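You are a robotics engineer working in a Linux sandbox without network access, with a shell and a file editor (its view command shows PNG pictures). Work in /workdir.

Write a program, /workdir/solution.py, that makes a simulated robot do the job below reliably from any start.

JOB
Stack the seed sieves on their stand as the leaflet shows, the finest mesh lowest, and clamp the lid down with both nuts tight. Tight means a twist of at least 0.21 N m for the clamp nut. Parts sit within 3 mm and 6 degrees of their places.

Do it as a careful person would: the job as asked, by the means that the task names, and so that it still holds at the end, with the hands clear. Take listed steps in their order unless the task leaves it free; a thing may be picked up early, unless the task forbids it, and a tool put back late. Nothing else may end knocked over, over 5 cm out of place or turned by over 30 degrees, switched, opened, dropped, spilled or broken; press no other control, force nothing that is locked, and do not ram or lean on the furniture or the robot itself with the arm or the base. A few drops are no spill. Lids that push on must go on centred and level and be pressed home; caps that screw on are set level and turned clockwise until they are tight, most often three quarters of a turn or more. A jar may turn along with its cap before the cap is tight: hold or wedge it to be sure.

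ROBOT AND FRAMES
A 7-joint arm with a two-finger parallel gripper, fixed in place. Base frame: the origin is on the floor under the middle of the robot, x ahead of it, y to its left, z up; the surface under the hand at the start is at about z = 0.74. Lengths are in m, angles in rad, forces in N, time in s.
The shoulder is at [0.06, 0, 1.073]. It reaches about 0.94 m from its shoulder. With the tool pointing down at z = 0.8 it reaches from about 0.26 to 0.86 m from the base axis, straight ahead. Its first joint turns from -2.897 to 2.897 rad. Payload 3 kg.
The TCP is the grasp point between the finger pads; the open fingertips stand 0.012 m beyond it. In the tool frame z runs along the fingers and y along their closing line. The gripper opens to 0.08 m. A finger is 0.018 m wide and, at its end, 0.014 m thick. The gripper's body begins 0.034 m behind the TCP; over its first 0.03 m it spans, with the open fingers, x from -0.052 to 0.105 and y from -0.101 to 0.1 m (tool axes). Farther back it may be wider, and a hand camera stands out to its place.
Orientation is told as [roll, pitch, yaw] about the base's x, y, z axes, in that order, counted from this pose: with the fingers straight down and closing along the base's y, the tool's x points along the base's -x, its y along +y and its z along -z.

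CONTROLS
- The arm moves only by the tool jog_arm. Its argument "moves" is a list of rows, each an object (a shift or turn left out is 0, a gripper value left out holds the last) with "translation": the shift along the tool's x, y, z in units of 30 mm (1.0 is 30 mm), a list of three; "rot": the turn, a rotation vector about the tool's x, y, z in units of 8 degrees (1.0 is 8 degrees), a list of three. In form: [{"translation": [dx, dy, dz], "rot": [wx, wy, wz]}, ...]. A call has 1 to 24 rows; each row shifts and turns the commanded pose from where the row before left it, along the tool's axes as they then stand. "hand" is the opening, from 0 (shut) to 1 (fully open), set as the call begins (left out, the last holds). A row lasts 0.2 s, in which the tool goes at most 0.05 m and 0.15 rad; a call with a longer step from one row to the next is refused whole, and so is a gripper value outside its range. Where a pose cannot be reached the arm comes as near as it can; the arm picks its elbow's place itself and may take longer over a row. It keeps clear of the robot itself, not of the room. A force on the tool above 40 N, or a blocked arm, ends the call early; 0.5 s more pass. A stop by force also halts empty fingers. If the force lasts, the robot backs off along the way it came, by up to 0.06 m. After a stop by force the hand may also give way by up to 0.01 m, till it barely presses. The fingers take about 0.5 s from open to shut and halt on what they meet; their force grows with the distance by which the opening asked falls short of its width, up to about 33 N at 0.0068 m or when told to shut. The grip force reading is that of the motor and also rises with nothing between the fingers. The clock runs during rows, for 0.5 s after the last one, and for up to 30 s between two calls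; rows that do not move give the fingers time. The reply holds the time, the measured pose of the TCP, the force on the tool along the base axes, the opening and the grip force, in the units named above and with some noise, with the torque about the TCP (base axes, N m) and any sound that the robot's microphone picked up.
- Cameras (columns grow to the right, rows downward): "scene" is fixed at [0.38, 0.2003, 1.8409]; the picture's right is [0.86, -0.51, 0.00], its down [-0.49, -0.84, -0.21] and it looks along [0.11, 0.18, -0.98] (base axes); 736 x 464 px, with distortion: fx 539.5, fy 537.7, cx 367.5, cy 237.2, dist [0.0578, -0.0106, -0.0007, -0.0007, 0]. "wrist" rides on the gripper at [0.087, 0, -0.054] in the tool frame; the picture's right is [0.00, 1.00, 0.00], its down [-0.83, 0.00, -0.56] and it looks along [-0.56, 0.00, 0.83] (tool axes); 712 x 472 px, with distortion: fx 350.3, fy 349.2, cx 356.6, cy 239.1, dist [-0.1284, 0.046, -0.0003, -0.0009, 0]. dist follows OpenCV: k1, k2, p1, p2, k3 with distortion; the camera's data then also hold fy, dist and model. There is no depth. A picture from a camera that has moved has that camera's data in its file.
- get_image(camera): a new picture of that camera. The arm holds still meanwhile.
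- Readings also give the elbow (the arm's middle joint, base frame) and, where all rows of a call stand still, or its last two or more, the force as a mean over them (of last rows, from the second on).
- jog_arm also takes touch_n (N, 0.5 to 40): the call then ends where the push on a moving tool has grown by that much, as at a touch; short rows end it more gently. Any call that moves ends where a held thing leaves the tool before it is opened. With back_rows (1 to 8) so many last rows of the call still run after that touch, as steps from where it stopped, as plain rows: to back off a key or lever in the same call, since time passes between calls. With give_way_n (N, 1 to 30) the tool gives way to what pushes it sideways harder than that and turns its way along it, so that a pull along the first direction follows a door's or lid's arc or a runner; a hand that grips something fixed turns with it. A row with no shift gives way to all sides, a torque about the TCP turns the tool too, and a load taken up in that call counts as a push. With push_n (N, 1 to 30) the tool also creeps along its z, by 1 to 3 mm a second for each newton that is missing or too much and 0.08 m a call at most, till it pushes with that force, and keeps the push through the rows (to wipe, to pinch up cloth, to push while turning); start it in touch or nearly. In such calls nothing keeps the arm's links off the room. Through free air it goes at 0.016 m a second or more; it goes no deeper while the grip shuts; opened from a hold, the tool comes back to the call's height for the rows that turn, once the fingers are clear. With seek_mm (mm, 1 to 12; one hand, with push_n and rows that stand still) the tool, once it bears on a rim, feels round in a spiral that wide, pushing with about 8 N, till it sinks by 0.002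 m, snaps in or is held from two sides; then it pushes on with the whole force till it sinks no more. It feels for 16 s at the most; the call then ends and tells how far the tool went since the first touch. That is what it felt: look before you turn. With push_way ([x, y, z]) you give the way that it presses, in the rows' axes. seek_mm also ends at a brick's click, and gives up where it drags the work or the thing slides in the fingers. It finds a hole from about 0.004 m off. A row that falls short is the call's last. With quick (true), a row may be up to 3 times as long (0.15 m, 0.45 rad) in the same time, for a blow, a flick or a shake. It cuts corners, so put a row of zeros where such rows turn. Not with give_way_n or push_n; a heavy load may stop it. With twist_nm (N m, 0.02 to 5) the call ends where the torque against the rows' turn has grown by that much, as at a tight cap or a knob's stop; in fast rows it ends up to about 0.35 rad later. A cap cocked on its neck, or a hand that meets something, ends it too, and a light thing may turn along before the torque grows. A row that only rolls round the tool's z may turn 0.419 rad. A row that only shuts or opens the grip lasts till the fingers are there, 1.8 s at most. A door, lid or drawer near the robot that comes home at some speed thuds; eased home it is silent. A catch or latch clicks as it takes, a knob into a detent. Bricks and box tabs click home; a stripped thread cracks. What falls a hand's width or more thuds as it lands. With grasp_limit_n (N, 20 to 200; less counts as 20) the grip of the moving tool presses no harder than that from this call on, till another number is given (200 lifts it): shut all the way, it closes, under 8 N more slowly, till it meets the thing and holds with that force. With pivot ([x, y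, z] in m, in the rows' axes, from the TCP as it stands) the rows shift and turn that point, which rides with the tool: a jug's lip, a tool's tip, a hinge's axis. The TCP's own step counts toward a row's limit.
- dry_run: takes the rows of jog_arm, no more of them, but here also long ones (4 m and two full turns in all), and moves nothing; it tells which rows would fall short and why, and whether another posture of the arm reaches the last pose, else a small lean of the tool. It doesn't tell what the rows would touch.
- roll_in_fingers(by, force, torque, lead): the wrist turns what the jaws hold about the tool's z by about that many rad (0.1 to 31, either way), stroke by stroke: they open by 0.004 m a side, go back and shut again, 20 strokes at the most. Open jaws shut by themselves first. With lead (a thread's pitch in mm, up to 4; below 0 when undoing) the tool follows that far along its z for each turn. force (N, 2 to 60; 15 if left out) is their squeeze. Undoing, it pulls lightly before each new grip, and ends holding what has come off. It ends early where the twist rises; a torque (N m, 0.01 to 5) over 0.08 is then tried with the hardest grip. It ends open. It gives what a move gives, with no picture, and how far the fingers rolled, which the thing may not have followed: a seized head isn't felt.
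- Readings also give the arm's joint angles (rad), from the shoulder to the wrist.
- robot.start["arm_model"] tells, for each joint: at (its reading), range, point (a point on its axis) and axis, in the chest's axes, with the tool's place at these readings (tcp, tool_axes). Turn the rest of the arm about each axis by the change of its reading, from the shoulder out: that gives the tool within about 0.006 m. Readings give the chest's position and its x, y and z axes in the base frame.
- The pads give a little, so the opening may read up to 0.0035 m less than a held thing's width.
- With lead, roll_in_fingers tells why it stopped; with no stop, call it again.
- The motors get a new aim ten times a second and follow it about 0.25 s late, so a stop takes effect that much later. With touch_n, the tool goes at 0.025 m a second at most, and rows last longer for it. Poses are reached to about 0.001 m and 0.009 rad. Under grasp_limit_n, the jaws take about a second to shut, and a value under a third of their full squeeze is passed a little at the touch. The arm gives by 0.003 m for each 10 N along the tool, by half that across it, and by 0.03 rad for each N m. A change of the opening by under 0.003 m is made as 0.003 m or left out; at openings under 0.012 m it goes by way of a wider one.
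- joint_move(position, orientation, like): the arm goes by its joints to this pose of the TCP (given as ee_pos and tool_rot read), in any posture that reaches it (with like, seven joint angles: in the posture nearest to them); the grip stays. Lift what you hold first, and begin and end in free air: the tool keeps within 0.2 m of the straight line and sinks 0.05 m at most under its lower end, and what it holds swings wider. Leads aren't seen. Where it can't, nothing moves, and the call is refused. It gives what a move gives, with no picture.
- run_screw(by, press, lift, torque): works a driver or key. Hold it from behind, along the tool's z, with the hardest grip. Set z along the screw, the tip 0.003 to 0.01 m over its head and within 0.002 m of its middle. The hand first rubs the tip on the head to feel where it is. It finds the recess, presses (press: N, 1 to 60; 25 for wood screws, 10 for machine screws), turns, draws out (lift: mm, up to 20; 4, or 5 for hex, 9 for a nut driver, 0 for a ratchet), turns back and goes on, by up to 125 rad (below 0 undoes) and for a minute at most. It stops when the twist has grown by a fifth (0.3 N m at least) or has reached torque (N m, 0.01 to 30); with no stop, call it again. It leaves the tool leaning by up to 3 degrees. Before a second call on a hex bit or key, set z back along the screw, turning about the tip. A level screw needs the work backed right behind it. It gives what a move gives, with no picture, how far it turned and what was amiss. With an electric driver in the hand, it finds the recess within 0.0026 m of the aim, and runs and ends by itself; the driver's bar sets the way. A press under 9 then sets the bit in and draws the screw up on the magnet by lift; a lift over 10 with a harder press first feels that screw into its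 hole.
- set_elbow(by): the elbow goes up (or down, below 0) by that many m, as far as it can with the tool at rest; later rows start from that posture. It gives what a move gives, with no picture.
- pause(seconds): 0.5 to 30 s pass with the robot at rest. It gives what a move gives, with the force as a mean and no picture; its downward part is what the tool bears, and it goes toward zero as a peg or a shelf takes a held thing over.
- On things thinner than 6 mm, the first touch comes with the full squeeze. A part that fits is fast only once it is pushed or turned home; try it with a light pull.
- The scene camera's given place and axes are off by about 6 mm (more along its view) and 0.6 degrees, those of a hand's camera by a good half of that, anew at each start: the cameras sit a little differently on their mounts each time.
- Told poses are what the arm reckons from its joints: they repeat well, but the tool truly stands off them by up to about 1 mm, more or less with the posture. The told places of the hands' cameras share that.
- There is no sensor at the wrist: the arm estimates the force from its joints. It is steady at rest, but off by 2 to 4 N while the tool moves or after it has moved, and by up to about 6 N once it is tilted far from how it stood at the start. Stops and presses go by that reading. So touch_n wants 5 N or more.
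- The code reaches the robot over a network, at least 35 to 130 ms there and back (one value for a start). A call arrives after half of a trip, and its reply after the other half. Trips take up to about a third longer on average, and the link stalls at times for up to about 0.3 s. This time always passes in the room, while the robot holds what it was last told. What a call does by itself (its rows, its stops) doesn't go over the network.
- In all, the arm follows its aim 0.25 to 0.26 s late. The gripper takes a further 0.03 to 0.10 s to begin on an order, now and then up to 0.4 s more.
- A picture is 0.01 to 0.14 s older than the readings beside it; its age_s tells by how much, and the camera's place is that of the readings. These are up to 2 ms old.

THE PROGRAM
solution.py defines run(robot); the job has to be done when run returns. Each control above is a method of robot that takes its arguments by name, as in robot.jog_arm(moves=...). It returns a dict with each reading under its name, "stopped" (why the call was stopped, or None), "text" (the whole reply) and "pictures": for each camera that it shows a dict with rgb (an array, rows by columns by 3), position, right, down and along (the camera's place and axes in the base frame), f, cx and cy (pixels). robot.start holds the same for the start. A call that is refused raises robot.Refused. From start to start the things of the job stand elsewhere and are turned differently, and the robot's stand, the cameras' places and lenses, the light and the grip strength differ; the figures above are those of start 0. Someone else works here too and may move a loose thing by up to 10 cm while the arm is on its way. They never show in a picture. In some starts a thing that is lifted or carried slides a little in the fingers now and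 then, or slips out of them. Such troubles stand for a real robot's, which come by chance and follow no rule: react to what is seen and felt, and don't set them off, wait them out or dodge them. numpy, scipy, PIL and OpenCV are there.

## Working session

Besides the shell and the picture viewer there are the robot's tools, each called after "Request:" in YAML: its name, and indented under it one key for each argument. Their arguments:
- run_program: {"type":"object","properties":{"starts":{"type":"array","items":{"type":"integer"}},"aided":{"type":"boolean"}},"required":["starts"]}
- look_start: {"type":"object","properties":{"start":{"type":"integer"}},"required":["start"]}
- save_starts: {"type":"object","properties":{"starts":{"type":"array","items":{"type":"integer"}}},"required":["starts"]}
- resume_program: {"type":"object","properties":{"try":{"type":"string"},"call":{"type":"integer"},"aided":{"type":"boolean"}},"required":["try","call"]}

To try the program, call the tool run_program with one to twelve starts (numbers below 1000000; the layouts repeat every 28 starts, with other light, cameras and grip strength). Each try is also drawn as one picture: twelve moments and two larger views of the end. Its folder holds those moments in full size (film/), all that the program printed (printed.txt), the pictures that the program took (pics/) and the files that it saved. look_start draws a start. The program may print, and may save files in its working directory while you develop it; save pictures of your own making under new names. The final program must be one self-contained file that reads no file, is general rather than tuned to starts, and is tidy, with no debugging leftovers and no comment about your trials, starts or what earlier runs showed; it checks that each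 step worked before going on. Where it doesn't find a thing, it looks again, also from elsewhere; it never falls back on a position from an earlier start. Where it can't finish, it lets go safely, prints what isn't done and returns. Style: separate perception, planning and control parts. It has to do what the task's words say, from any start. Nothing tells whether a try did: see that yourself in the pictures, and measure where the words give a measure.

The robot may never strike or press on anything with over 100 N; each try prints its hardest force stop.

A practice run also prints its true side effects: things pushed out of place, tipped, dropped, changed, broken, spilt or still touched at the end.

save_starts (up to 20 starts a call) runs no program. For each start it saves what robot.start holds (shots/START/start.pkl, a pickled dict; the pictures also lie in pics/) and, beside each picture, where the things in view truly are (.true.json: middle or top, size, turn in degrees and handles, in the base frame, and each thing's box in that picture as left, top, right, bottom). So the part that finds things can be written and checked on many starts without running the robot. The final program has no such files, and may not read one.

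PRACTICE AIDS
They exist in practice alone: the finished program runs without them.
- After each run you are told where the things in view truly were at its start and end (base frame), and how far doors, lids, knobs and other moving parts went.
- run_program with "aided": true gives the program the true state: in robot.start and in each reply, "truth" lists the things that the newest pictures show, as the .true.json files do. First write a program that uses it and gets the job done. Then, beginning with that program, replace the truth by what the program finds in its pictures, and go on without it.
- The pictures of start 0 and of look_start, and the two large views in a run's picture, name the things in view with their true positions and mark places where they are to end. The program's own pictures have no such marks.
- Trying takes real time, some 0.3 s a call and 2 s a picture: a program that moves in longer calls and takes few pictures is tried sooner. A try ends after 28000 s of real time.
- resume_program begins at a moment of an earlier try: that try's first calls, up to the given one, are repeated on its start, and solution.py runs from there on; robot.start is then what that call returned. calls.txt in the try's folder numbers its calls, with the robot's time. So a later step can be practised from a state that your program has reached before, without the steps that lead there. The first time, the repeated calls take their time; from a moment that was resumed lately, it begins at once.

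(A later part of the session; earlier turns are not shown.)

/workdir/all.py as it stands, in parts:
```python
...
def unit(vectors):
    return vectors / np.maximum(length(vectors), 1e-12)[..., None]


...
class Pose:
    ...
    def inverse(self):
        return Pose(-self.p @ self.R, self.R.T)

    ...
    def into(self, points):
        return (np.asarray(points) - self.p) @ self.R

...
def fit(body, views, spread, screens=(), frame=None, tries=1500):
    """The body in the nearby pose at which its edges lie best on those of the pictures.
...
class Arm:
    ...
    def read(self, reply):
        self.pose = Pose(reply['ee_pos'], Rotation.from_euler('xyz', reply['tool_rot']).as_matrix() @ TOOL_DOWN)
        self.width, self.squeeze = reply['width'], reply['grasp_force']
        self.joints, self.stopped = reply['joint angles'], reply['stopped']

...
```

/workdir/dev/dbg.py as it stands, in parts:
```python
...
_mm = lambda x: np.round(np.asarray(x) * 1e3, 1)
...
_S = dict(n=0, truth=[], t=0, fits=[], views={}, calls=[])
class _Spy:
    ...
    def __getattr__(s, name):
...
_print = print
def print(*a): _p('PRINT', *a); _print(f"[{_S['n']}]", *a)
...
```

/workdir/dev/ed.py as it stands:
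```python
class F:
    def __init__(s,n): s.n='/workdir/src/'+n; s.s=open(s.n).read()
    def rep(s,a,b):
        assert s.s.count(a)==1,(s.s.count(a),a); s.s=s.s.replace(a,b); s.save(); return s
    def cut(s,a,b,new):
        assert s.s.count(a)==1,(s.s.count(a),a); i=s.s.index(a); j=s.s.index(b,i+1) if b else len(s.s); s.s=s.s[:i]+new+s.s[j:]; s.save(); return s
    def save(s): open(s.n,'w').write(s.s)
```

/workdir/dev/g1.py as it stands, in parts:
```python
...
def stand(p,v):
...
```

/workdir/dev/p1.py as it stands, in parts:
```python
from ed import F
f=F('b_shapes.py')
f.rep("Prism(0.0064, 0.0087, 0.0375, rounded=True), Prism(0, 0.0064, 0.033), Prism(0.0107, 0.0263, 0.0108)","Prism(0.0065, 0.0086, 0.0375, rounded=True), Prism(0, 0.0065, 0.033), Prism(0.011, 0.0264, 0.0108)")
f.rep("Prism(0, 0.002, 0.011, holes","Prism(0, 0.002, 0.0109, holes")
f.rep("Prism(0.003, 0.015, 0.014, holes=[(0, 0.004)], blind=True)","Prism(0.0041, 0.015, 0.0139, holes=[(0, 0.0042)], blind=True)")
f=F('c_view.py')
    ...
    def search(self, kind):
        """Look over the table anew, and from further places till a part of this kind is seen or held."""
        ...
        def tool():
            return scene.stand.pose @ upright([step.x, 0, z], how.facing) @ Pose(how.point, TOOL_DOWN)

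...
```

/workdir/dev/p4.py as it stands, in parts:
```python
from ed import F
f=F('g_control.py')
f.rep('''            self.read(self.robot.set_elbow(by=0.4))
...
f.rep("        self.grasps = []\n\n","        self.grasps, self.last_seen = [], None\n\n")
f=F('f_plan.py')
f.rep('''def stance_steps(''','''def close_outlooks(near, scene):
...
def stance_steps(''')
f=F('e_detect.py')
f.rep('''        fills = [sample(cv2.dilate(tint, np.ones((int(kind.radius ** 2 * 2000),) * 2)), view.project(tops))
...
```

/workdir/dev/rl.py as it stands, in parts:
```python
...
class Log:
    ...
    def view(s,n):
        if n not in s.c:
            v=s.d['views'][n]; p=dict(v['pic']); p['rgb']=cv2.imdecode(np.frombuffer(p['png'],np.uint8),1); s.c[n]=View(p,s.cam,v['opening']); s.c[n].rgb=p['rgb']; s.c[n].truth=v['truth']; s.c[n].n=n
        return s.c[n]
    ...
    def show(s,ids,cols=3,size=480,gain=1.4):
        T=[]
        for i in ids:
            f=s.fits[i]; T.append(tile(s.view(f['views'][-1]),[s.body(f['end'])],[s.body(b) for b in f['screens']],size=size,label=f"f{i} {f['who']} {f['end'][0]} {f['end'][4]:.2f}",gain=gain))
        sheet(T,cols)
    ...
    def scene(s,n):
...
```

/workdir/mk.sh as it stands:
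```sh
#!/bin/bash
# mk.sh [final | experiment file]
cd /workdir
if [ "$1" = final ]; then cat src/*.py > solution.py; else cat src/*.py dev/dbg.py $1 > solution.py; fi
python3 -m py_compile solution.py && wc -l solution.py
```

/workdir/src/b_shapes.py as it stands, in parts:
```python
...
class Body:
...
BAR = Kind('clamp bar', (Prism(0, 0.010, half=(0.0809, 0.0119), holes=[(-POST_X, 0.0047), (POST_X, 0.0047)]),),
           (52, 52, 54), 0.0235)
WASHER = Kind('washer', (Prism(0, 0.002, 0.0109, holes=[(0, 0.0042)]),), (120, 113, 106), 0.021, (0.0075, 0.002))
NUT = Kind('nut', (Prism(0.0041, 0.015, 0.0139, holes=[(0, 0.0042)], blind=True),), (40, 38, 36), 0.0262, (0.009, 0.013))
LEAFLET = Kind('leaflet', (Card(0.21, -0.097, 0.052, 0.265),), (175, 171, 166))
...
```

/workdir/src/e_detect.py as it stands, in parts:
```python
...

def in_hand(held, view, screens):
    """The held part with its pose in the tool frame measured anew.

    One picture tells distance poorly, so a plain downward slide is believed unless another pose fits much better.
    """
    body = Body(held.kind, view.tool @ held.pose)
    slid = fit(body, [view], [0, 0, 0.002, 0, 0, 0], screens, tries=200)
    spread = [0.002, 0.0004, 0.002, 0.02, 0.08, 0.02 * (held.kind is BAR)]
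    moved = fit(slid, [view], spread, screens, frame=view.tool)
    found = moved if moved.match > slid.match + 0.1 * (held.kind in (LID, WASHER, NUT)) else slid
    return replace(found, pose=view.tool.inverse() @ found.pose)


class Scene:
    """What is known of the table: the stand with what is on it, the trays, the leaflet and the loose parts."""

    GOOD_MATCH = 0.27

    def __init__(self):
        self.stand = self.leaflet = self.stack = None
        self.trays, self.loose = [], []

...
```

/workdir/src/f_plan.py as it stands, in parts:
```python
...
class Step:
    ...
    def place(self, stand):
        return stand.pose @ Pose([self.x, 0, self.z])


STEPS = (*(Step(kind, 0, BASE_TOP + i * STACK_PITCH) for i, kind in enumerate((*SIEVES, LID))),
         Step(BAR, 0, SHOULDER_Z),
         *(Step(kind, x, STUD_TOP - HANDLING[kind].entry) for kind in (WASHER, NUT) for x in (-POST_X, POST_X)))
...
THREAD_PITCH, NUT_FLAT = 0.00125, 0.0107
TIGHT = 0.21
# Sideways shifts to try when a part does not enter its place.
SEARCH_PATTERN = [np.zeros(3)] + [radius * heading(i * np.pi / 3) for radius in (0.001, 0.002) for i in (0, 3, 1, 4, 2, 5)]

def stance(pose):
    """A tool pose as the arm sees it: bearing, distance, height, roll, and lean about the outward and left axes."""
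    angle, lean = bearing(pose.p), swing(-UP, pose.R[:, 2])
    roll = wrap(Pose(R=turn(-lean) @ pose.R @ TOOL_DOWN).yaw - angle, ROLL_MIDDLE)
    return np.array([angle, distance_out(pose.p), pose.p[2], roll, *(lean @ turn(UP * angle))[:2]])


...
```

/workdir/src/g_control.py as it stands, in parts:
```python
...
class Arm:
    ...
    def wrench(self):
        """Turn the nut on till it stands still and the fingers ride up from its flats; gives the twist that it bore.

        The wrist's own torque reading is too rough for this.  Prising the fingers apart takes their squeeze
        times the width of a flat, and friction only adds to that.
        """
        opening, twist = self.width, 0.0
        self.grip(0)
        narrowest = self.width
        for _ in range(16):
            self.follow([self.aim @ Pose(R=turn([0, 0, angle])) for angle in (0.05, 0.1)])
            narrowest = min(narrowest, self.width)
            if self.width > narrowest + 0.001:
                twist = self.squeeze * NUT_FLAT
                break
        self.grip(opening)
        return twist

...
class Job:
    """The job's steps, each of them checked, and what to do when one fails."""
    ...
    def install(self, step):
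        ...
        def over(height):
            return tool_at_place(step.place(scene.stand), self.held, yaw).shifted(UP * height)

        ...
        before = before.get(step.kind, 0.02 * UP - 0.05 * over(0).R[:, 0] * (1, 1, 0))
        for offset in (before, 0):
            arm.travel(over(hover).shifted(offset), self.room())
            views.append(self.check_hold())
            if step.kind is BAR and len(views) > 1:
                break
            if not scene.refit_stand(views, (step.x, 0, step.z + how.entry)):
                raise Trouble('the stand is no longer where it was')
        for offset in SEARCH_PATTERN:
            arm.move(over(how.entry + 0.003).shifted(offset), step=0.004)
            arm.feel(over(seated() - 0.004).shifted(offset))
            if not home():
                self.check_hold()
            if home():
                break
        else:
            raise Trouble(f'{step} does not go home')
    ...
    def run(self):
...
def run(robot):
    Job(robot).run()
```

Request:
run_program:
  starts: [29,30,31,32,33,34]
  aided: true

```text
start 29: the program ran to its end; ended at 1054 s after 471 calls; force stops 0; side effects: none; picture: runs/020_start29/film.png
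truly, at the start (base frame, m): sieve stand middle [0.648, 0.171, 0.846], turned -82.0 degrees; catch pan middle [0.7, 0.398, 0.76], turned -80.0 degrees; blue sieve middle [0.554, 0.585, 0.76], turned -80.0 degrees; green sieve middle [0.681, 0.501, 0.76], turned -80.0 degrees; yellow sieve middle [0.592, 0.378, 0.76], turned -80.0 degrees; orange sieve middle [0.662, 0.605, 0.76], turned -80.0 degrees; red sieve middle [0.573, 0.481, 0.76], turned -80.0 degrees; sieve lid middle [0.744, 0.02, 0.758], turned -45.0 degrees; clamp bar middle [0.706, -0.147, 0.758], turned -79.0 degrees; steel washer middle [0.786, -0.141, 0.754], turned -79.0 degrees; steel washer middle [0.798, -0.2, 0.754], turned -79.0 degrees; clamp nut middle [0.835, -0.07, 0.752], turned -81.0 degrees; clamp nut middle [0.894, -0.185, 0.752], turned -176.0 degrees
truly, at the end (base frame, m): sieve stand middle [0.648, 0.171, 0.846], turned -82.0 degrees; catch pan middle [0.649, 0.171, 0.771], turned -113.0 degrees; blue sieve middle [0.649, 0.171, 0.795], turned -132.0 degrees; green sieve middle [0.648, 0.17, 0.819], turned -123.0 degrees; yellow sieve middle [0.648, 0.171, 0.843], turned -100.0 degrees; orange sieve middle [0.648, 0.171, 0.867], turned -118.0 degrees; red sieve middle [0.648, 0.17, 0.891], turned -127.0 degrees; sieve lid middle [0.648, 0.171, 0.913], turned 40.0 degrees; clamp bar middle [0.649, 0.171, 0.932], turned -83.0 degrees; steel washer middle [0.656, 0.105, 0.938], turned -69.0 degrees; steel washer middle [0.639, 0.236, 0.938], turned -60.0 degrees; clamp nut middle [0.639, 0.236, 0.947], turned -85.0 degrees; clamp nut middle [0.657, 0.105, 0.947], turned 9.0 degrees
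[371] The left nut bears a twist of more than 0.27 N m.
[449] The right nut bears a twist of more than 0.28 N m.
[469] The left nut bears a twist of more than 0.28 N m.
[469] The sieves are stacked and the lid is clamped down with both nuts tight.

start 30: the program ran to its end; ended at 1059 s after 483 calls; force stops 0; side effects: none; picture: runs/020_start30/film.png
truly, at the start (base frame, m): sieve stand middle [0.427, 0.435, 0.846], turned -41.0 degrees; catch pan middle [0.397, 0.628, 0.76], turned -49.0 degrees; blue sieve middle [0.176, 0.712, 0.76], turned -49.0 degrees; green sieve middle [0.328, 0.706, 0.76], turned -49.0 degrees; yellow sieve middle [0.315, 0.555, 0.76], turned -49.0 degrees; orange sieve middle [0.258, 0.785, 0.76], turned -49.0 degrees; red sieve middle [0.078, 0.551, 0.755], turned -159.0 degrees; sieve lid middle [0.654, 0.339, 0.758], turned -48.0 degrees; clamp bar middle [0.63, 0.171, 0.758], turned -48.0 degrees; steel washer middle [0.697, 0.217, 0.754], turned -48.0 degrees; steel washer middle [0.737, 0.172, 0.754], turned -48.0 degrees; clamp nut middle [0.844, 0.239, 0.749], turned 14.0 degrees; clamp nut middle [0.736, 0.28, 0.752], turned 170.0 degrees; sieve tray middle [0.287, 0.67, 0.744], turned -49.0 degrees
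truly, at the end (base frame, m): sieve stand middle [0.427, 0.434, 0.846], turned -41.0 degrees; catch pan middle [0.427, 0.435, 0.771], turned 76.0 degrees; blue sieve middle [0.427, 0.435, 0.795], turned -91.0 degrees; green sieve middle [0.427, 0.435, 0.819], turned -80.0 degrees; yellow sieve middle [0.427, 0.434, 0.843], turned -26.0 degrees; orange sieve middle [0.427, 0.435, 0.867], turned -87.0 degrees; red sieve middle [0.427, 0.435, 0.891], turned 151.0 degrees; sieve lid middle [0.426, 0.435, 0.913], turned 42.0 degrees; clamp bar middle [0.427, 0.434, 0.932], turned -41.0 degrees; steel washer middle [0.476, 0.391, 0.938], turned -18.0 degrees; steel washer middle [0.377, 0.478, 0.938], turned -20.0 degrees; clamp nut middle [0.476, 0.391, 0.947], turned -173.0 degrees; clamp nut middle [0.377, 0.478, 0.947], turned -124.0 degrees
[385] The left nut bears a twist of more than 0.35 N m.
[465] The right nut bears a twist of more than 0.29 N m.
[482] The left nut bears a twist of more than 0.35 N m.
[482] The sieves are stacked and the lid is clamped down with both nuts tight.

start 31: the program ran to its end; ended at 1048 s after 499 calls; force stops 0; side effects: none; picture: runs/020_start31/film.png
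truly, at the start (base frame, m): sieve stand middle [0.562, 0.38, 0.846], turned -63.0 degrees; catch pan middle [0.557, 0.569, 0.76], turned -58.0 degrees; blue sieve middle [0.334, 0.7, 0.76], turned -12.0 degrees; green sieve middle [0.502, 0.658, 0.76], turned -58.0 degrees; yellow sieve middle [0.472, 0.496, 0.76], turned 109.0 degrees; orange sieve middle [0.447, 0.748, 0.76], turned -58.0 degrees; red sieve middle [0.409, 0.601, 0.76], turned -58.0 degrees; sieve lid middle [0.685, 0.247, 0.758], turned 69.0 degrees; clamp bar middle [0.707, 0.079, 0.758], turned -58.0 degrees; steel washer middle [0.78, 0.113, 0.754], turned -58.0 degrees; steel washer middle [0.811, 0.062, 0.754], turned -58.0 degrees; clamp nut middle [0.787, 0.204, 0.752], turned -132.0 degrees; clamp nut middle [0.835, 0.176, 0.752], turned 108.0 degrees; sieve tray middle [0.456, 0.63, 0.744], turned -58.0 degrees
truly, at the end (base frame, m): sieve stand middle [0.561, 0.38, 0.846], turned -63.0 degrees; catch pan middle [0.561, 0.381, 0.771], turned -11.0 degrees; blue sieve middle [0.562, 0.381, 0.795], turned -64.0 degrees; green sieve middle [0.561, 0.381, 0.819], turned -99.0 degrees; yellow sieve middle [0.562, 0.381, 0.843], turned 115.0 degrees; orange sieve middle [0.561, 0.38, 0.867], turned -106.0 degrees; red sieve middle [0.562, 0.381, 0.891], turned -102.0 degrees; sieve lid middle [0.561, 0.381, 0.913], turned 94.0 degrees; clamp bar middle [0.562, 0.38, 0.932], turned -63.0 degrees; steel washer middle [0.591, 0.322, 0.938], turned -40.0 degrees; steel washer middle [0.531, 0.439, 0.938], turned -39.0 degrees; clamp nut middle [0.531, 0.439, 0.947], turned -153.0 degrees; clamp nut middle [0.591, 0.322, 0.947], turned 63.0 degrees
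[394] The left nut bears a twist of more than 0.31 N m.
[478] The right nut bears a twist of more than 0.31 N m.
[497] The left nut bears a twist of more than 0.31 N m.
[497] The sieves are stacked and the lid is clamped down with both nuts tight.

start 32: the program ran to its end; ended at 1067 s after 493 calls; force stops 0; side effects: none; picture: runs/020_start32/film.png
truly, at the start (base frame, m): sieve stand middle [0.507, 0.132, 0.846], turned -79.0 degrees; catch pan middle [0.511, 0.43, 0.76], turned -172.0 degrees; blue sieve middle [0.494, 0.523, 0.76], turned -83.0 degrees; green sieve middle [0.616, 0.433, 0.76], turned -83.0 degrees; yellow sieve middle [0.521, 0.315, 0.76], turned -83.0 degrees; orange sieve middle [0.603, 0.537, 0.76], turned -83.0 degrees; red sieve middle [0.332, 0.389, 0.755], turned 176.0 degrees; sieve lid middle [0.654, -0.067, 0.758], turned -67.0 degrees; clamp bar middle [0.563, -0.178, 0.758], turned -83.0 degrees; steel washer middle [0.644, -0.178, 0.754], turned -83.0 degrees; steel washer middle [0.652, -0.238, 0.754], turned -83.0 degrees; clamp nut middle [0.767, -0.154, 0.75], turned -142.0 degrees; clamp nut middle [0.867, -0.224, 0.747], turned 73.0 degrees; clamp parts tray middle [0.632, -0.119, 0.746], turned -83.0 degrees; sieve tray middle [0.562, 0.426, 0.744], turned -83.0 degrees
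truly, at the end (base frame, m): sieve stand middle [0.507, 0.132, 0.846], turned -79.0 degrees; catch pan middle [0.508, 0.132, 0.771], turned 144.0 degrees; blue sieve middle [0.508, 0.132, 0.795], turned -133.0 degrees; green sieve middle [0.508, 0.132, 0.819], turned -126.0 degrees; yellow sieve middle [0.508, 0.132, 0.843], turned -48.0 degrees; orange sieve middle [0.507, 0.132, 0.867], turned -126.0 degrees; red sieve middle [0.507, 0.133, 0.891], turned 121.0 degrees; sieve lid middle [0.507, 0.132, 0.913], turned -67.0 degrees; clamp bar middle [0.507, 0.133, 0.932], turned -79.0 degrees; steel washer middle [0.52, 0.068, 0.938], turned -59.0 degrees; clamp nut middle [0.52, 0.067, 0.947], turned -151.0 degrees; clamp nut middle [0.494, 0.197, 0.947], turned 58.0 degrees
[74] Attempt 1 to place the green sieve: the green sieve is no longer where it was.
[393] The left nut bears a twist of more than 0.33 N m.
[473] The right nut bears a twist of more than 0.39 N m.
[491] The left nut bears a twist of more than 0.38 N m.
[491] The sieves are stacked and the lid is clamped down with both nuts tight.

start 33: the program ran to its end; ended at 1008 s after 481 calls; force stops 0; side effects: none; picture: runs/020_start33/film.png
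truly, at the start (base frame, m): sieve stand middle [0.492, 0.411, 0.846], turned -55.0 degrees; catch pan middle [0.432, 0.597, 0.76], turned -58.0 degrees; blue sieve middle [0.227, 0.716, 0.76], turned -58.0 degrees; green sieve middle [0.376, 0.686, 0.76], turned -58.0 degrees; yellow sieve middle [0.339, 0.539, 0.76], turned -58.0 degrees; orange sieve middle [0.32, 0.775, 0.76], turned -58.0 degrees; red sieve middle [0.283, 0.628, 0.76], turned -58.0 degrees; sieve lid middle [0.55, 0.244, 0.758], turned 16.0 degrees; clamp bar middle [0.611, 0.113, 0.758], turned -57.0 degrees; steel washer middle [0.683, 0.149, 0.754], turned -57.0 degrees; steel washer middle [0.716, 0.098, 0.754], turned -57.0 degrees; clamp nut middle [0.837, 0.143, 0.749], turned -33.0 degrees; clamp nut middle [0.78, 0.237, 0.747], turned -82.0 degrees
truly, at the end (base frame, m): sieve stand middle [0.492, 0.411, 0.846], turned -55.0 degrees; catch pan middle [0.492, 0.411, 0.771], turned -80.0 degrees; blue sieve middle [0.493, 0.41, 0.795], turned -108.0 degrees; green sieve middle [0.493, 0.41, 0.819], turned -96.0 degrees; yellow sieve middle [0.493, 0.411, 0.843], turned -72.0 degrees; orange sieve middle [0.492, 0.411, 0.867], turned -95.0 degrees; red sieve middle [0.492, 0.411, 0.891], turned -103.0 degrees; sieve lid middle [0.492, 0.412, 0.913], turned 27.0 degrees; clamp bar middle [0.493, 0.411, 0.932], turned -55.0 degrees; steel washer middle [0.53, 0.357, 0.938], turned -44.0 degrees; steel washer middle [0.453, 0.464, 0.938], turned -39.0 degrees; clamp nut middle [0.53, 0.357, 0.947], turned -36.0 degrees; clamp nut middle [0.453, 0.465, 0.947], turned -110.0 degrees
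[378] The left nut bears a twist of more than 0.30 N m.
[458] The right nut bears a twist of more than 0.36 N m.
[479] The left nut bears a twist of more than 0.35 N m.
[479] The sieves are stacked and the lid is clamped down with both nuts tight.

start 34: the program ran to its end; ended at 992 s after 462 calls; force stops 0; side effects: none; picture: runs/020_start34/film.png
truly, at the start (base frame, m): sieve stand middle [0.533, -0.032, 0.846], turned -92.0 degrees; catch pan middle [0.671, 0.146, 0.76], turned -93.0 degrees; blue sieve middle [0.573, 0.362, 0.76], turned -93.0 degrees; green sieve middle [0.677, 0.251, 0.76], turned -93.0 degrees; yellow sieve middle [0.552, 0.192, 0.76], turned 53.0 degrees; orange sieve middle [0.683, 0.356, 0.76], turned -93.0 degrees; red sieve middle [0.46, 0.311, 0.755], turned -98.0 degrees; sieve lid middle [0.615, -0.217, 0.758], turned -106.0 degrees; clamp bar middle [0.537, -0.344, 0.758], turned -92.0 degrees; steel washer middle [0.616, -0.356, 0.754], turned -92.0 degrees; steel washer middle [0.615, -0.416, 0.754], turned -92.0 degrees; clamp nut middle [0.714, -0.366, 0.752], turned -106.0 degrees; clamp nut middle [0.743, -0.478, 0.747], turned -109.0 degrees; clamp parts tray middle [0.613, -0.296, 0.746], turned -92.0 degrees
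truly, at the end (base frame, m): sieve stand middle [0.533, -0.032, 0.846], turned -92.0 degrees; catch pan middle [0.533, -0.032, 0.771], turned -80.0 degrees; blue sieve middle [0.533, -0.032, 0.795], turned -141.0 degrees; green sieve middle [0.534, -0.032, 0.819], turned -128.0 degrees; yellow sieve middle [0.534, -0.031, 0.843], turned 19.0 degrees; orange sieve middle [0.534, -0.032, 0.867], turned -136.0 degrees; red sieve middle [0.533, -0.032, 0.891], turned -148.0 degrees; sieve lid middle [0.533, -0.031, 0.913], turned -5.0 degrees; clamp bar middle [0.533, -0.031, 0.932], turned -92.0 degrees; steel washer middle [0.531, -0.097, 0.938], turned -80.0 degrees; clamp nut middle [0.535, 0.034, 0.947], turned -101.0 degrees; clamp nut middle [0.531, -0.098, 0.947], turned -98.0 degrees
[369] The left nut bears a twist of more than 0.27 N m.
[441] The right nut bears a twist of more than 0.27 N m.
[461] The left nut bears a twist of more than 0.27 N m.
[461] The sieves are stacked and the lid is clamped down with both nuts tight.
```

```bash
cd /workdir/dev && cat > st.py <<'E'
import sys,re,glob,collections,numpy as np
D=collections.defaultdict(list)
for pat in sys.argv[1:]:
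  for f in sorted(glob.glob(f'/workdir/runs/{pat}*/log.txt')):
    L=open(f).read().split('\n'); nm=f.split('/')[-2].replace('start',''); cur='';feels=collections.Counter(); notes=[]
    for i,l in enumerate(L):
        m=re.search(r'\] (INSTALL|FETCH|TIGHTEN|COMB|RESCAN|INSPECT|PUT_BACK) ?(.*)',l)
        if m:
            cur=m[1]+' '+m[2]+l.split()[0]
            if m[1] in('COMB','INSPECT','PUT_BACK'): notes.append(cur)
        if 'feel:' in l and cur.startswith('INSTALL'): feels[cur]+=1
        m=re.search(r'f(\d+) (\w+) (.*?) m([\d.-]+) d\[(.*?)\] r\[(.*?)\]( ERR \[(.*?)\])?',l)
        if m:
            k=m[3] if 'siev' not in m[3] and 'pan' not in m[3] or 'tray' in m[3] else 'sieve'; who=m[2]
            if who=='in_hand': who+='1' if 'in_hand' not in L[i-1] else '2'
            if who=='find_stand' : continue
            d=np.array(m[5].split(),float); e=np.array(m[8].split(),float) if m[8] else np.zeros(3)
            if abs(e).max()>30: e=e*0
            D[who,k].append((float(m[4]),np.hypot(*e[:2]),e[2],np.hypot(*d[:2]),d[2],np.hypot(*np.array(m[6].split(),float)[:2]),f'{nm}:f{m[1]}'))
            if who=='in_hand1' and abs(d[2])>1.6 and cur.startswith('INST'): notes.append(f'slide {m[3]} {d[2]}')
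        if re.search('sound|limit|reach|left the tool|Traceback|blocked',l): notes.append(re.sub(r'\[\d+\..*\] ','',l)[:110])
    print(nm,{k[12:]:v for k,v in feels.items() if v>1},notes,L[-2].split('END')[-1])
for k in sorted(D):
    A=np.array([x[:6] for x in D[k]]); w=lambda j:D[k][j][6]
    print(f'{k[0]:15.15s}{k[1]:10.10s} n{len(A):4d} m {A[:,0].min():.2f}({w(A[:,0].argmin())})/{np.median(A[:,0]):.2f} exy {np.median(A[:,1]):.1f}/{A[:,1].max():.1f}({w(A[:,1].argmax())}) ez {A[:,2].min():.1f}/{np.median(A[:,2]):.1f}/{A[:,2].max():.1f}'+(f' dxy {A[:,3].max():.1f} dz {A[:,4].min():.1f}/{A[:,4].max():.1f} r {A[:,5].max():.0f}' if 'shows' in k[0] else ''))
E
python3 st.py 020; grep -h wrench ../runs/020*/log.txt | cut -c1-150 | head -12; grep -h roll_in ../runs/020*/log.txt | sed 's/.*rolled: //; s/| strokes://; s/| stopped: the twist at the wrist//' | cut -c1-30 | tr '\n' ';'; grep -h 'shows_in_place washer' ../runs/020_start3[24]/log.txt
```

```text
020_29 {'left washer[254': 2} ['COMB washer[270']  cpu 78 pics 91
020_30 {'left washer[259': 5} ['slide catch pan -1.7', 'slide clamp bar -2.4', 'slide nut -2.8']  cpu 77 pics 93
020_31 {'catch pan[26': 3, 'left washer[261': 7, 'right washer[307': 3, 'right nut[409': 5} []  cpu 78 pics 103
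020_32 {} []  cpu 89 pics 94
020_33 {'left nut[314': 3} []  cpu 71 pics 91
020_34 {} []  cpu 73 pics 89
find_surroundinleaflet    n   6 m 0.75(020_32:f7)/0.78 exy 1.9/2.6(020_31:f7) ez -0.5/-0.5/-0.5
find_surroundinparts tray n   6 m 0.43(020_32:f9)/0.45 exy 1.1/1.8(020_31:f9) ez 0.5/0.5/0.5
find_surroundinsieve tray n   6 m 0.47(020_31:f8)/0.48 exy 1.0/1.3(020_31:f8) ez 0.5/0.5/0.5
in_hand1       clamp bar  n  18 m 0.48(020_29:f89)/0.58 exy 0.5/1.0(020_29:f89) ez -1.1/0.2/0.9
in_hand1       lid        n  18 m 0.40(020_32:f84)/0.47 exy 0.5/1.0(020_31:f82) ez -0.8/-0.3/0.5
in_hand1       nut        n  42 m 0.40(020_30:f147)/0.68 exy 0.6/1.7(020_30:f147) ez -1.8/0.8/1.4
in_hand1       sieve      n 110 m 0.30(020_32:f40)/0.54 exy 0.6/1.7(020_32:f75) ez -1.3/0.1/1.4
in_hand1       washer     n  49 m 0.40(020_29:f99)/0.51 exy 1.1/2.3(020_31:f105) ez -0.6/0.8/2.2
in_hand2       clamp bar  n  18 m 0.56(020_29:f90)/0.60 exy 0.5/1.0(020_30:f92) ez -0.9/0.2/0.7
in_hand2       lid        n  18 m 0.47(020_32:f87)/0.51 exy 0.7/1.2(020_32:f90) ez -0.2/0.1/0.9
in_hand2       nut        n  42 m 0.51(020_30:f146)/0.70 exy 0.6/1.4(020_34:f140) ez -0.3/0.7/1.4
in_hand2       sieve      n 110 m 0.51(020_31:f41)/0.60 exy 0.6/1.8(020_32:f76) ez -0.9/0.0/0.8
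in_hand2       washer     n  49 m 0.40(020_29:f100)/0.54 exy 0.5/1.3(020_29:f115) ez -0.3/0.5/1.4
refit_stand    stand      n 192 m 0.39(020_29:f30)/0.51 exy 0.5/1.7(020_31:f75) ez -0.9/-0.2/1.9
shows_in_place clamp bar  n   6 m 0.59(020_30:f96)/0.62 exy 0.8/1.7(020_31:f100) ez 0.0/0.6/0.9 dxy 1.1 dz 0.8/1.1 r 13
shows_in_place lid        n   6 m 0.66(020_30:f86)/0.67 exy 0.3/0.8(020_30:f86) ez -0.3/0.4/0.8 dxy 1.0 dz -0.2/0.7 r 18
shows_in_place nut        n  30 m 0.38(020_30:f160)/0.46 exy 0.9/1.8(020_29:f152) ez 0.3/1.4/2.2 dxy 1.5 dz -0.7/3.0 r 48
shows_in_place sieve      n  36 m 0.49(020_31:f46)/0.55 exy 0.6/1.4(020_31:f35) ez -0.8/-0.2/0.4 dxy 1.4 dz -1.4/0.3 r 18
shows_in_place washer     n  12 m 0.48(020_29:f120)/0.52 exy 0.9/1.4(020_29:f120) ez 1.3/2.0/2.6 dxy 1.4 dz 1.8/2.8 r 22
track_part     clamp bar  n  12 m 0.46(020_29:f88)/0.53 exy 0.6/1.3(020_32:f93) ez -0.2/0.1/0.3
track_part     lid        n  12 m 0.74(020_29:f77)/0.78 exy 0.7/1.3(020_31:f80) ez -1.4/-0.2/0.6
track_part     nut        n  24 m 0.40(020_29:f138)/0.58 exy 0.5/1.9(020_34:f135) ez 0.4/1.3/2.5
track_part     sieve      n  74 m 0.26(020_32:f33)/0.60 exy 0.6/1.3(020_33:f10) ez -3.5/-0.2/0.5
track_part     washer     n  24 m 0.69(020_30:f98)/0.74 exy 0.5/0.9(020_30:f98) ez -0.2/0.5/1.7
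[369 752s]   wrench 0.27 27.0/0.02 26.5/0.19 25.8/0.03 25.5/0.4 25.5/0.7 25.8/0.6 26.5/0.51 27.0/0.31
[447 1023s]   wrench 0.28 26.5/-0.08 25.8/0.17 25.3/0.34 25.5/0.52 25.5/0.69 26.2/0.56 26.9/0.49
[467 1048s]   wrench 0.28 27.2/0.08 27.2/0.29 26.9/0.18 26.2/-0.06 25.5/0.29 25.5/0.68 26.4/0.32 26.9/0.4
[383 763s]   wrench 0.35 25.4/0.32 25.4/0.54 25.4/0.68 25.4/0.68 26.2/0.45 26.7/0.47
[463 1033s]   wrench 0.29 26.2/0.17 25.4/0.22 25.4/0.46 25.4/0.64 25.7/0.46 26.5/0.37
[480 1055s]   wrench 0.35 27.0/0.11 26.7/0.15 25.7/0.11 25.7/0.63 26.2/0.65 27.0/0.56
[392 762s]   wrench 0.31 25.8/0.11 25.5/0.4 25.5/0.59 25.5/0.51 25.5/0.58 26.2/0.45 26.6/0.24
[476 1019s]   wrench 0.31 27.0/-0.03 26.6/0.18 26.2/0.19 25.5/0.15 25.5/0.46 25.5/0.71 25.5/0.71 26.2/0.33 27.0/0.25
[495 1043s]   wrench 0.31 27.4/0.16 27.0/0.27 26.6/0.06 25.8/-0.05 25.5/0.44 25.8/0.67 26.6/0.49
[391 785s]   wrench 0.33 26.0/0.36 26.0/0.75 26.0/0.81 26.4/0.81 27.0/0.8 27.0/0.82 27.0/0.54 27.0/0.37 26.4/0.3 25.4/0.3 25.4/0.91 25.4/0.89 26.4/0.7
[471 1039s]   wrench 0.39 27.0/0.48 27.3/0.37 27.3/0.47 27.0/0.28 26.4/0.31 25.4/0.19 25.4/0.71 25.4/0.65 25.4/0.87 25.4/0.71 26.0/0.76 26.7/0.51
[489 1062s]   wrench 0.38 27.0/0.36 26.7/0.39 26.0/0.44 25.4/0.9 25.4/1.11 26.4/0.86 26.7/0.78
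17.279  7;17.279  7;3.229  4  rose to the torque a;17.453  7;17.453  7;3.403  4  rose to the torque a;17.279  7;17.279  7;3.211  4  rose to the torque a;17.628  7;17.628  7;2.67  4  rose to the torque as;17.279  7;17.279  7;3.211  4  rose to the torque a;17.453  7;17.453  7;3.386  4  rose to the torque a;17.104  6;17.104  6;3.892  3  rose to the torque a;17.453  7;17.453  7;2.95  4  rose to the torque as;17.279  7;17.279  7;2.967  4  rose to the torque a;17.453  7;17.453  7;2.95  4  rose to the torque as;17.279  7;17.279  7;2.985  4  rose to the torque a;17.453  7;17.453  7;3.386  4  rose to the torque a;[287 495s]   f113 shows_in_place washer m0.51 d[-0.3 -0.1  1.8] r[ -0. -22.   0.] ERR [-0.5  0.   2. ] tilt 1|0
[315 534s]   f124 shows_in_place washer m0.53 d[-0.7  0.1  1.8] r[-1. -7.  0.] ERR [ 0.1 -0.3  2.3] tilt 0|0
[267 442s]   f107 shows_in_place washer m0.51 d[-0.6 -0.1  1.9] r[-4. -7. -0.] ERR [-1.1  0.1  1.3] tilt 0|0
[294 480s]   f118 shows_in_place washer m0.56 d[-0.9  0.6  2.1] r[-1.  1.  0.] ERR [-0.6 -0.1  1.6] tilt 0|0
```

```bash
cd /workdir/dev && grep -E '^\[(25[0-9]|26[0-9]|27[0-9]|28[0-9]|29[0-3]) ' ../runs/020_start31/log.txt | cut -c1-150 | grep -v match_in | awk 'NR<18 || /feel|shows/' | sed 's/  */ /g'; python3 - <<'E'
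from rl import *
Z=[]
for n in range(29,35):
    L=Log(f'020_{n}'); z=np.array([c[3]['torque'][2] for c in L.calls if c[1]=='jog_arm' and c[3]['width']>.03 and abs(c[3]['tool_rot'][0])+abs(c[3]['tool_rot'][1])<.05]); print(n,z.mean().round(2),z.std().round(2),z.min(),z.max(),max(c[3].get('grasp_force',0) for c in L.calls))
L=Log('020_31'); ids=[i for i,f in enumerate(L.fits) if f['end'][0]=='washer' and f['who']=='shows_in_place']
L.show([104,109,ids[0],[i for i,f in enumerate(L.fits) if f['end'][0]=='nut' and f['who']=='shows_in_place'][1]],4,340)
E
```

```text
[252 431s] f101 track_part washer m0.73 d[-0.2 -0.4 1. ] r[0. 0. 0.] ERR [0.4 0.6 0.5] tilt 0|0
[252 431s] grasp (array([0.083, 0.754, 0.76 , 0.175, 0. , 0. ]), 'z', 7.0)
[254 433s] f102 track_part washer m0.73 d[ 0.2 -0.1 -0.6] r[0. 0. 0.] ERR [ 0.6 0.5 -0.1] tilt 0|0
[254 433s] grasp (array([0.083, 0.754, 0.76 , 0.175, 0. , 0. ]), 'z', 7.0)
[258 439s] feel: before [-0.3 -0.3 -0.3] end-goal [ 0.1 -0.2 0.1] [0. 0. 0.] j3 0.003 False
[259 441s] jog_arm [811.7 62.3 760.1] w 19.4 F [1.2, 0.3, 0.8] 
[261 443s] f103 in_hand washer m0.55 d[0. 0. 2.5] r[0. 0. 0.] ERR [-1.8 0.2 2.2] tilt 0|0
[261 443s] f104 in_hand washer m0.58 d[-1.4 -0.1 0.8] r[1. 1. 0.] ERR [-0.5 0.5 1.4] tilt 0|0
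[261 443s] INSTALL the left washer
[266 453s] f105 in_hand washer m0.52 d[0. 0. 0.1] r[0. 0. 0.] ERR [-2.1 -1. 1.7] tilt 0|0
[266 453s] f106 in_hand washer m0.56 d[-1.5 -0.1 0.9] r[ 4. -1. -0.] ERR [-0.7 -0.4 0.8] tilt 0|0
[266 453s] f107 refit_stand stand m0.49 d[ 0.2 -0.3 -0.2] r[1. 2. 3.] ERR [ 0.2 0.6 -0.7] tilt 0|0
[270 458s] f108 in_hand washer m0.48 d[ 0. 0. -0.] r[0. 0. 0.] ERR [-1.9 -0.6 2.1] tilt 0|0
[270 458s] f109 in_hand washer m0.52 d[-2. -0.1 1.2] r[-3. -4. -0.] ERR [-0.1 0.3 0.9] tilt 0|0
[270 458s] f110 refit_stand stand m0.51 d[ 0. 0.5 -0.2] r[ 2. -1. -2.] ERR [ 0.4 0.9 -0.7] tilt 0|0
[272 462s] feel: before [0.1 0.1 0.1] end-goal [ 0.4 0.1 14.2] [-1. -3. 0.] j3 0.033 True
[273 462s] f111 in_hand washer m0.52 d[0. 0. 0.] r[0. 0. 0.] ERR [-1.7 -0.9 1.9] tilt 0|0
[275 464s] feel: before [ 0.3 0. -0.8] end-goal [ 0.4 0. 14. ] [-1. -3. 0.] j3 0.033 True
[278 467s] feel: before [-0.3 0.1 -0.6] end-goal [-0.4 -0.1 13.3] [-1. -3. 0.] j3 0.035 True
[281 469s] feel: before [ 0.3 0. -0.2] end-goal [-0.1 0.1 14. ] [-1. -3. 0.] j3 0.035 True
[284 472s] feel: before [-0.3 -0.1 0.3] end-goal [-0.3 -0. 13. ] [-1. -3. 0.] j3 0.035 True
[287 474s] feel: before [-0.5 0.5 0.3] end-goal [-0.2 0.1 13.8] [-1. -3. 0.] j3 0.037 True
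[290 478s] feel: before [-0.3 0.1 0.1] end-goal [-0.1 0.5 4.9] [-1. 0. 1.] j3 0.038 True
[293 481s] f123 shows_in_place washer m0.51 d[-0.2 -0.2 2.6] r[ 3. -5. -0.] ERR [-0.2 0.1 1.9] tilt 0|0
[293 481s] shows_in_place True
29 0.14 0.07 -0.06 0.32 27.9
30 0.1 0.12 -0.27 0.36 36.7
31 0.05 0.09 -0.18 0.27 29.8
32 0.24 0.12 -0.05 0.56 40.6
33 -0.02 0.07 -0.16 0.15 36.7
34 0.04 0.11 -0.21 0.32 26.0
```

View /workdir/v/m.png

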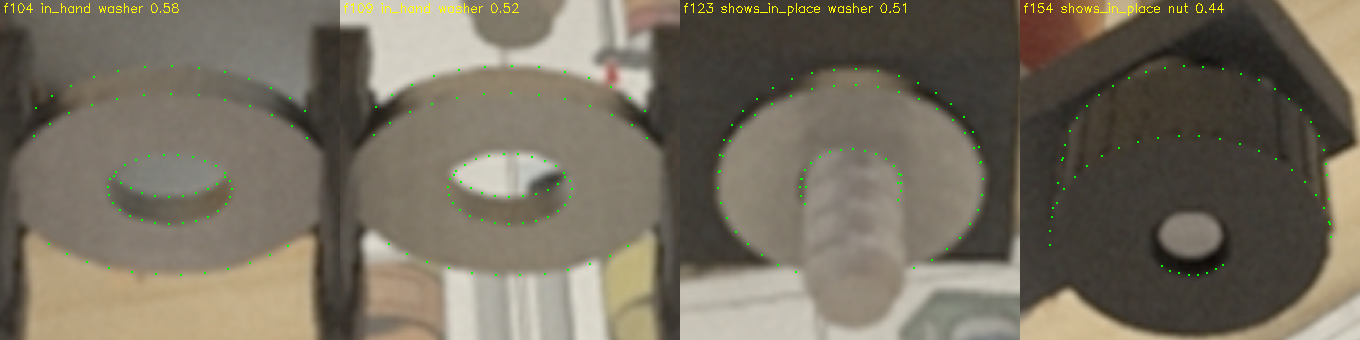

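```bash
cd /workdir/dev && python3 - <<'E'
from rl import *
for n in (30,32,34):
    L=Log(f'020_{n}'); print(n,[ (round(c[3]['width']*1e3),c[3]['grasp_force']) for c in L.calls if c[2].get('hand')==0])
    ends=[int(l.split()[0][1:]) for l in L.d['text'].split('\n') if 'wrench' in l]
    for e in ends:
        s=max(c[0] for c in L.calls if c[0]<e and c[2].get('hand')==0); b=L.calls[s-2][3]['torque'][2]
        print('   ',' '.join(f"{c[3]['width']*1e3:.1f}/{c[3]['grasp_force']:.0f}/{c[3]['torque'][2]-b:.2f}" for c in L.calls[s-1:e]))
E
```

```text
30 [(4, 35.6), (4, 35.8), (3, 35.3), (4, 35.4), (4, 36.3), (4, 35.8), (21, 28.7), (24, 29.2), (20, 27.7), (20, 27.8), (27, 27.1), (25, 27.7), (25, 28.0), (26, 27.2), (27, 26.5)]
    25.4/28/-0.01 25.4/28/0.21 25.4/27/0.35 25.4/28/0.35 26.2/31/0.12 26.7/32/0.14 40.8/0/-0.26
    26.2/27/-0.10 25.4/24/-0.05 25.4/24/0.19 25.4/24/0.37 25.7/25/0.19 26.5/27/0.10 40.5/0/-0.23
    27.0/26/-0.07 26.7/25/-0.03 25.7/28/-0.07 25.7/28/0.45 26.2/30/0.47 27.0/32/0.38 40.8/0/-0.01
32 [(4, 40.1), (4, 38.5), (4, 40.1), (3, 39.9), (4, 39.8), (4, 39.8), (21, 27.1), (24, 26.1), (21, 27.2), (20, 26.9), (27, 26.8), (26, 27.4), (27, 26.8), (27, 27.0), (27, 26.9)]
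    26.0/27/0.01 26.0/27/0.40 26.0/27/0.46 26.4/29/0.46 27.0/30/0.45 27.0/32/0.47 27.0/32/0.19 27.0/31/0.02 26.4/28/-0.05 25.4/26/-0.05 25.4/25/0.56 25.4/25/0.54 26.4/28/0.42 26.7/31/0.36 39.7/0/-0.04
    27.0/27/0.23 27.3/28/0.12 27.3/27/0.22 27.0/27/0.03 26.4/24/0.06 25.4/22/-0.06 25.4/31/0.46 25.4/31/0.40 25.4/31/0.62 25.4/31/0.46 26.0/34/0.51 26.7/36/0.26 40.6/0/-0.13
    27.0/27/-0.03 26.7/25/0.00 26.0/22/0.05 25.4/31/0.51 25.4/31/0.72 26.4/33/0.47 26.7/36/0.39 40.6/0/0.05
34 [(4, 24.5), (4, 25.1), (3, 25.1), (4, 25.4), (4, 24.9), (4, 24.7), (21, 24.9), (24, 25.0), (20, 25.3), (20, 25.0), (26, 25.4), (26, 25.0), (26, 25.0), (27, 24.8), (27, 24.5)]
    26.1/25/-0.10 25.5/25/0.00 25.5/25/0.02 25.5/25/0.16 25.5/25/0.15 25.5/25/0.28 25.5/24/0.28 26.4/25/0.24 27.0/26/0.20 39.9/0/-0.17
    27.0/25/-0.18 26.4/26/0.01 25.5/25/-0.06 25.5/25/0.36 25.5/25/0.57 25.5/25/0.53 26.1/25/0.43 26.7/25/0.25 39.6/0/0.00
    27.0/24/0.12 27.3/25/0.17 27.3/26/0.26 27.3/25/0.13 26.7/25/0.22 25.8/25/0.17 25.5/24/0.45 26.4/26/0.56 27.0/25/0.39 39.9/0/0.05
```

```bash
cd /workdir/dev && cat > p5.py <<'E'
from ed import F
f=F('e_detect.py')
f.cut('def in_hand(','class Scene','''def in_hand(held, view, screens):
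    """The held part with its pose in the tool frame measured anew: first how far it has slid down, then the rest."""
    slid = fit(Body(held.kind, view.tool @ held.pose), [view], [0, 0, 0.003, 0, 0, 0], screens, tries=200)
    spread = [0.002, 0.0005, 0.0015, 0.02, 0.08, 0.02 * (held.kind is BAR)]
    found = fit(slid, [view], spread, screens, frame=view.tool, tries=3000)
    return replace(found, pose=view.tool.inverse() @ found.pose)


''')
F('b_shapes.py').rep('0.002, 0.0109, holes','0.002, 0.011, holes').rep('0.015, 0.0139, holes','0.015, 0.014, holes')
F('f_plan.py').cut('# Sideways shifts','\n\n\ndef stance(','''# Shifts along the tool's x and y to try when a part does not enter its place.
SEARCH_PATTERN = 0.0013 * np.array([(0, 0), (1, 0), (-1, 0), (0, 1), (0, -1), (2, 0), (-2, 0),
                                    (1, 1), (-1, -1), (1, -1), (-1, 1), (0, 2), (0, -2)])''')
f=F('g_control.py')
f.rep("for offset in SEARCH_PATTERN:","for offset in SEARCH_PATTERN @ unit(over(0).R.T[:2] * (1, 1, 0)):")
f.rep('''        narrowest = self.width
''','''        narrowest, squeeze = self.width, self.squeeze
''')
f.rep('''            narrowest = min(narrowest, self.width)
            if self.width > narrowest + 0.001:
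                twist = self.squeeze * NUT_FLAT
''','''            if self.width < narrowest + 0.0002:
                narrowest, squeeze = min(narrowest, self.width), self.squeeze
            elif self.width > narrowest + 0.001:
                twist = squeeze * NUT_FLAT
''')
E
python3 p5.py; cat > drop.py <<'E'
def _inject(robot, job, chance):
    rng = np.random.default_rng(int(abs(sum(robot.start['joint angles'])) * 1e6 + robot.start['pictures']['wrist']['f'] * 1e3) + SEED)
    jog = robot.__getattr__('jog_arm'); st = dict(step=None, left=None)
    def jog_arm(moves, **k):
        if job.held and job.to_do[0][1] is not st['step']:
            st['step'] = job.to_do[0][1]; st['left'] = int(rng.integers(6, 52)) if rng.random() < chance else None
        if job.held and st['left'] is not None and 'hand' not in k:
            if st['left'] < len(moves):
                n, st['left'] = st['left'], None
                if n:
                    r = jog(moves=moves[:n], **k)
                    if r['stopped']: return r
                jog(moves=moves[n:n + 2], hand=(job.arm.width + .004) / .08)
                r = dict(jog(moves=[{}] * 4, hand=0))
                _print('DROP', st['step'], _S['n'], _mm(job.scene.stand.pose.into(r['ee_pos'])).round())
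                r['stopped'] = 'left the tool; measured'
                return r
            st['left'] -= len(moves)
        return jog(moves=moves, **k)
    robot.jog_arm = jog_arm
def experiment(robot):
    job = Job(robot); job.to_do = job.to_do[FIRST:LAST]
    if NOTIGHT: job.to_do = [x for x in job.to_do if x[0] == job.place]
    if FIRST:
        lk = job.loose_kinds; job.loose_kinds = lambda: lk() + [s.kind for s in STEPS[:FIRST]]
    _inject(robot, job, CHANCE); job.run()
E
cat > ../mkd.sh <<'E'
#!/bin/bash
cd /workdir; (cat dev/drop.py; echo "FIRST,LAST,CHANCE,SEED,NOTIGHT=$1,$2,${3:-1},${4:-0},1; Job.ATTEMPTS=${5:-4}") > /tmp/x.py; ./mk.sh /tmp/x.py
E
chmod +x ../mkd.sh; ../mkd.sh 0 7
```

```text
1667 solution.py
```

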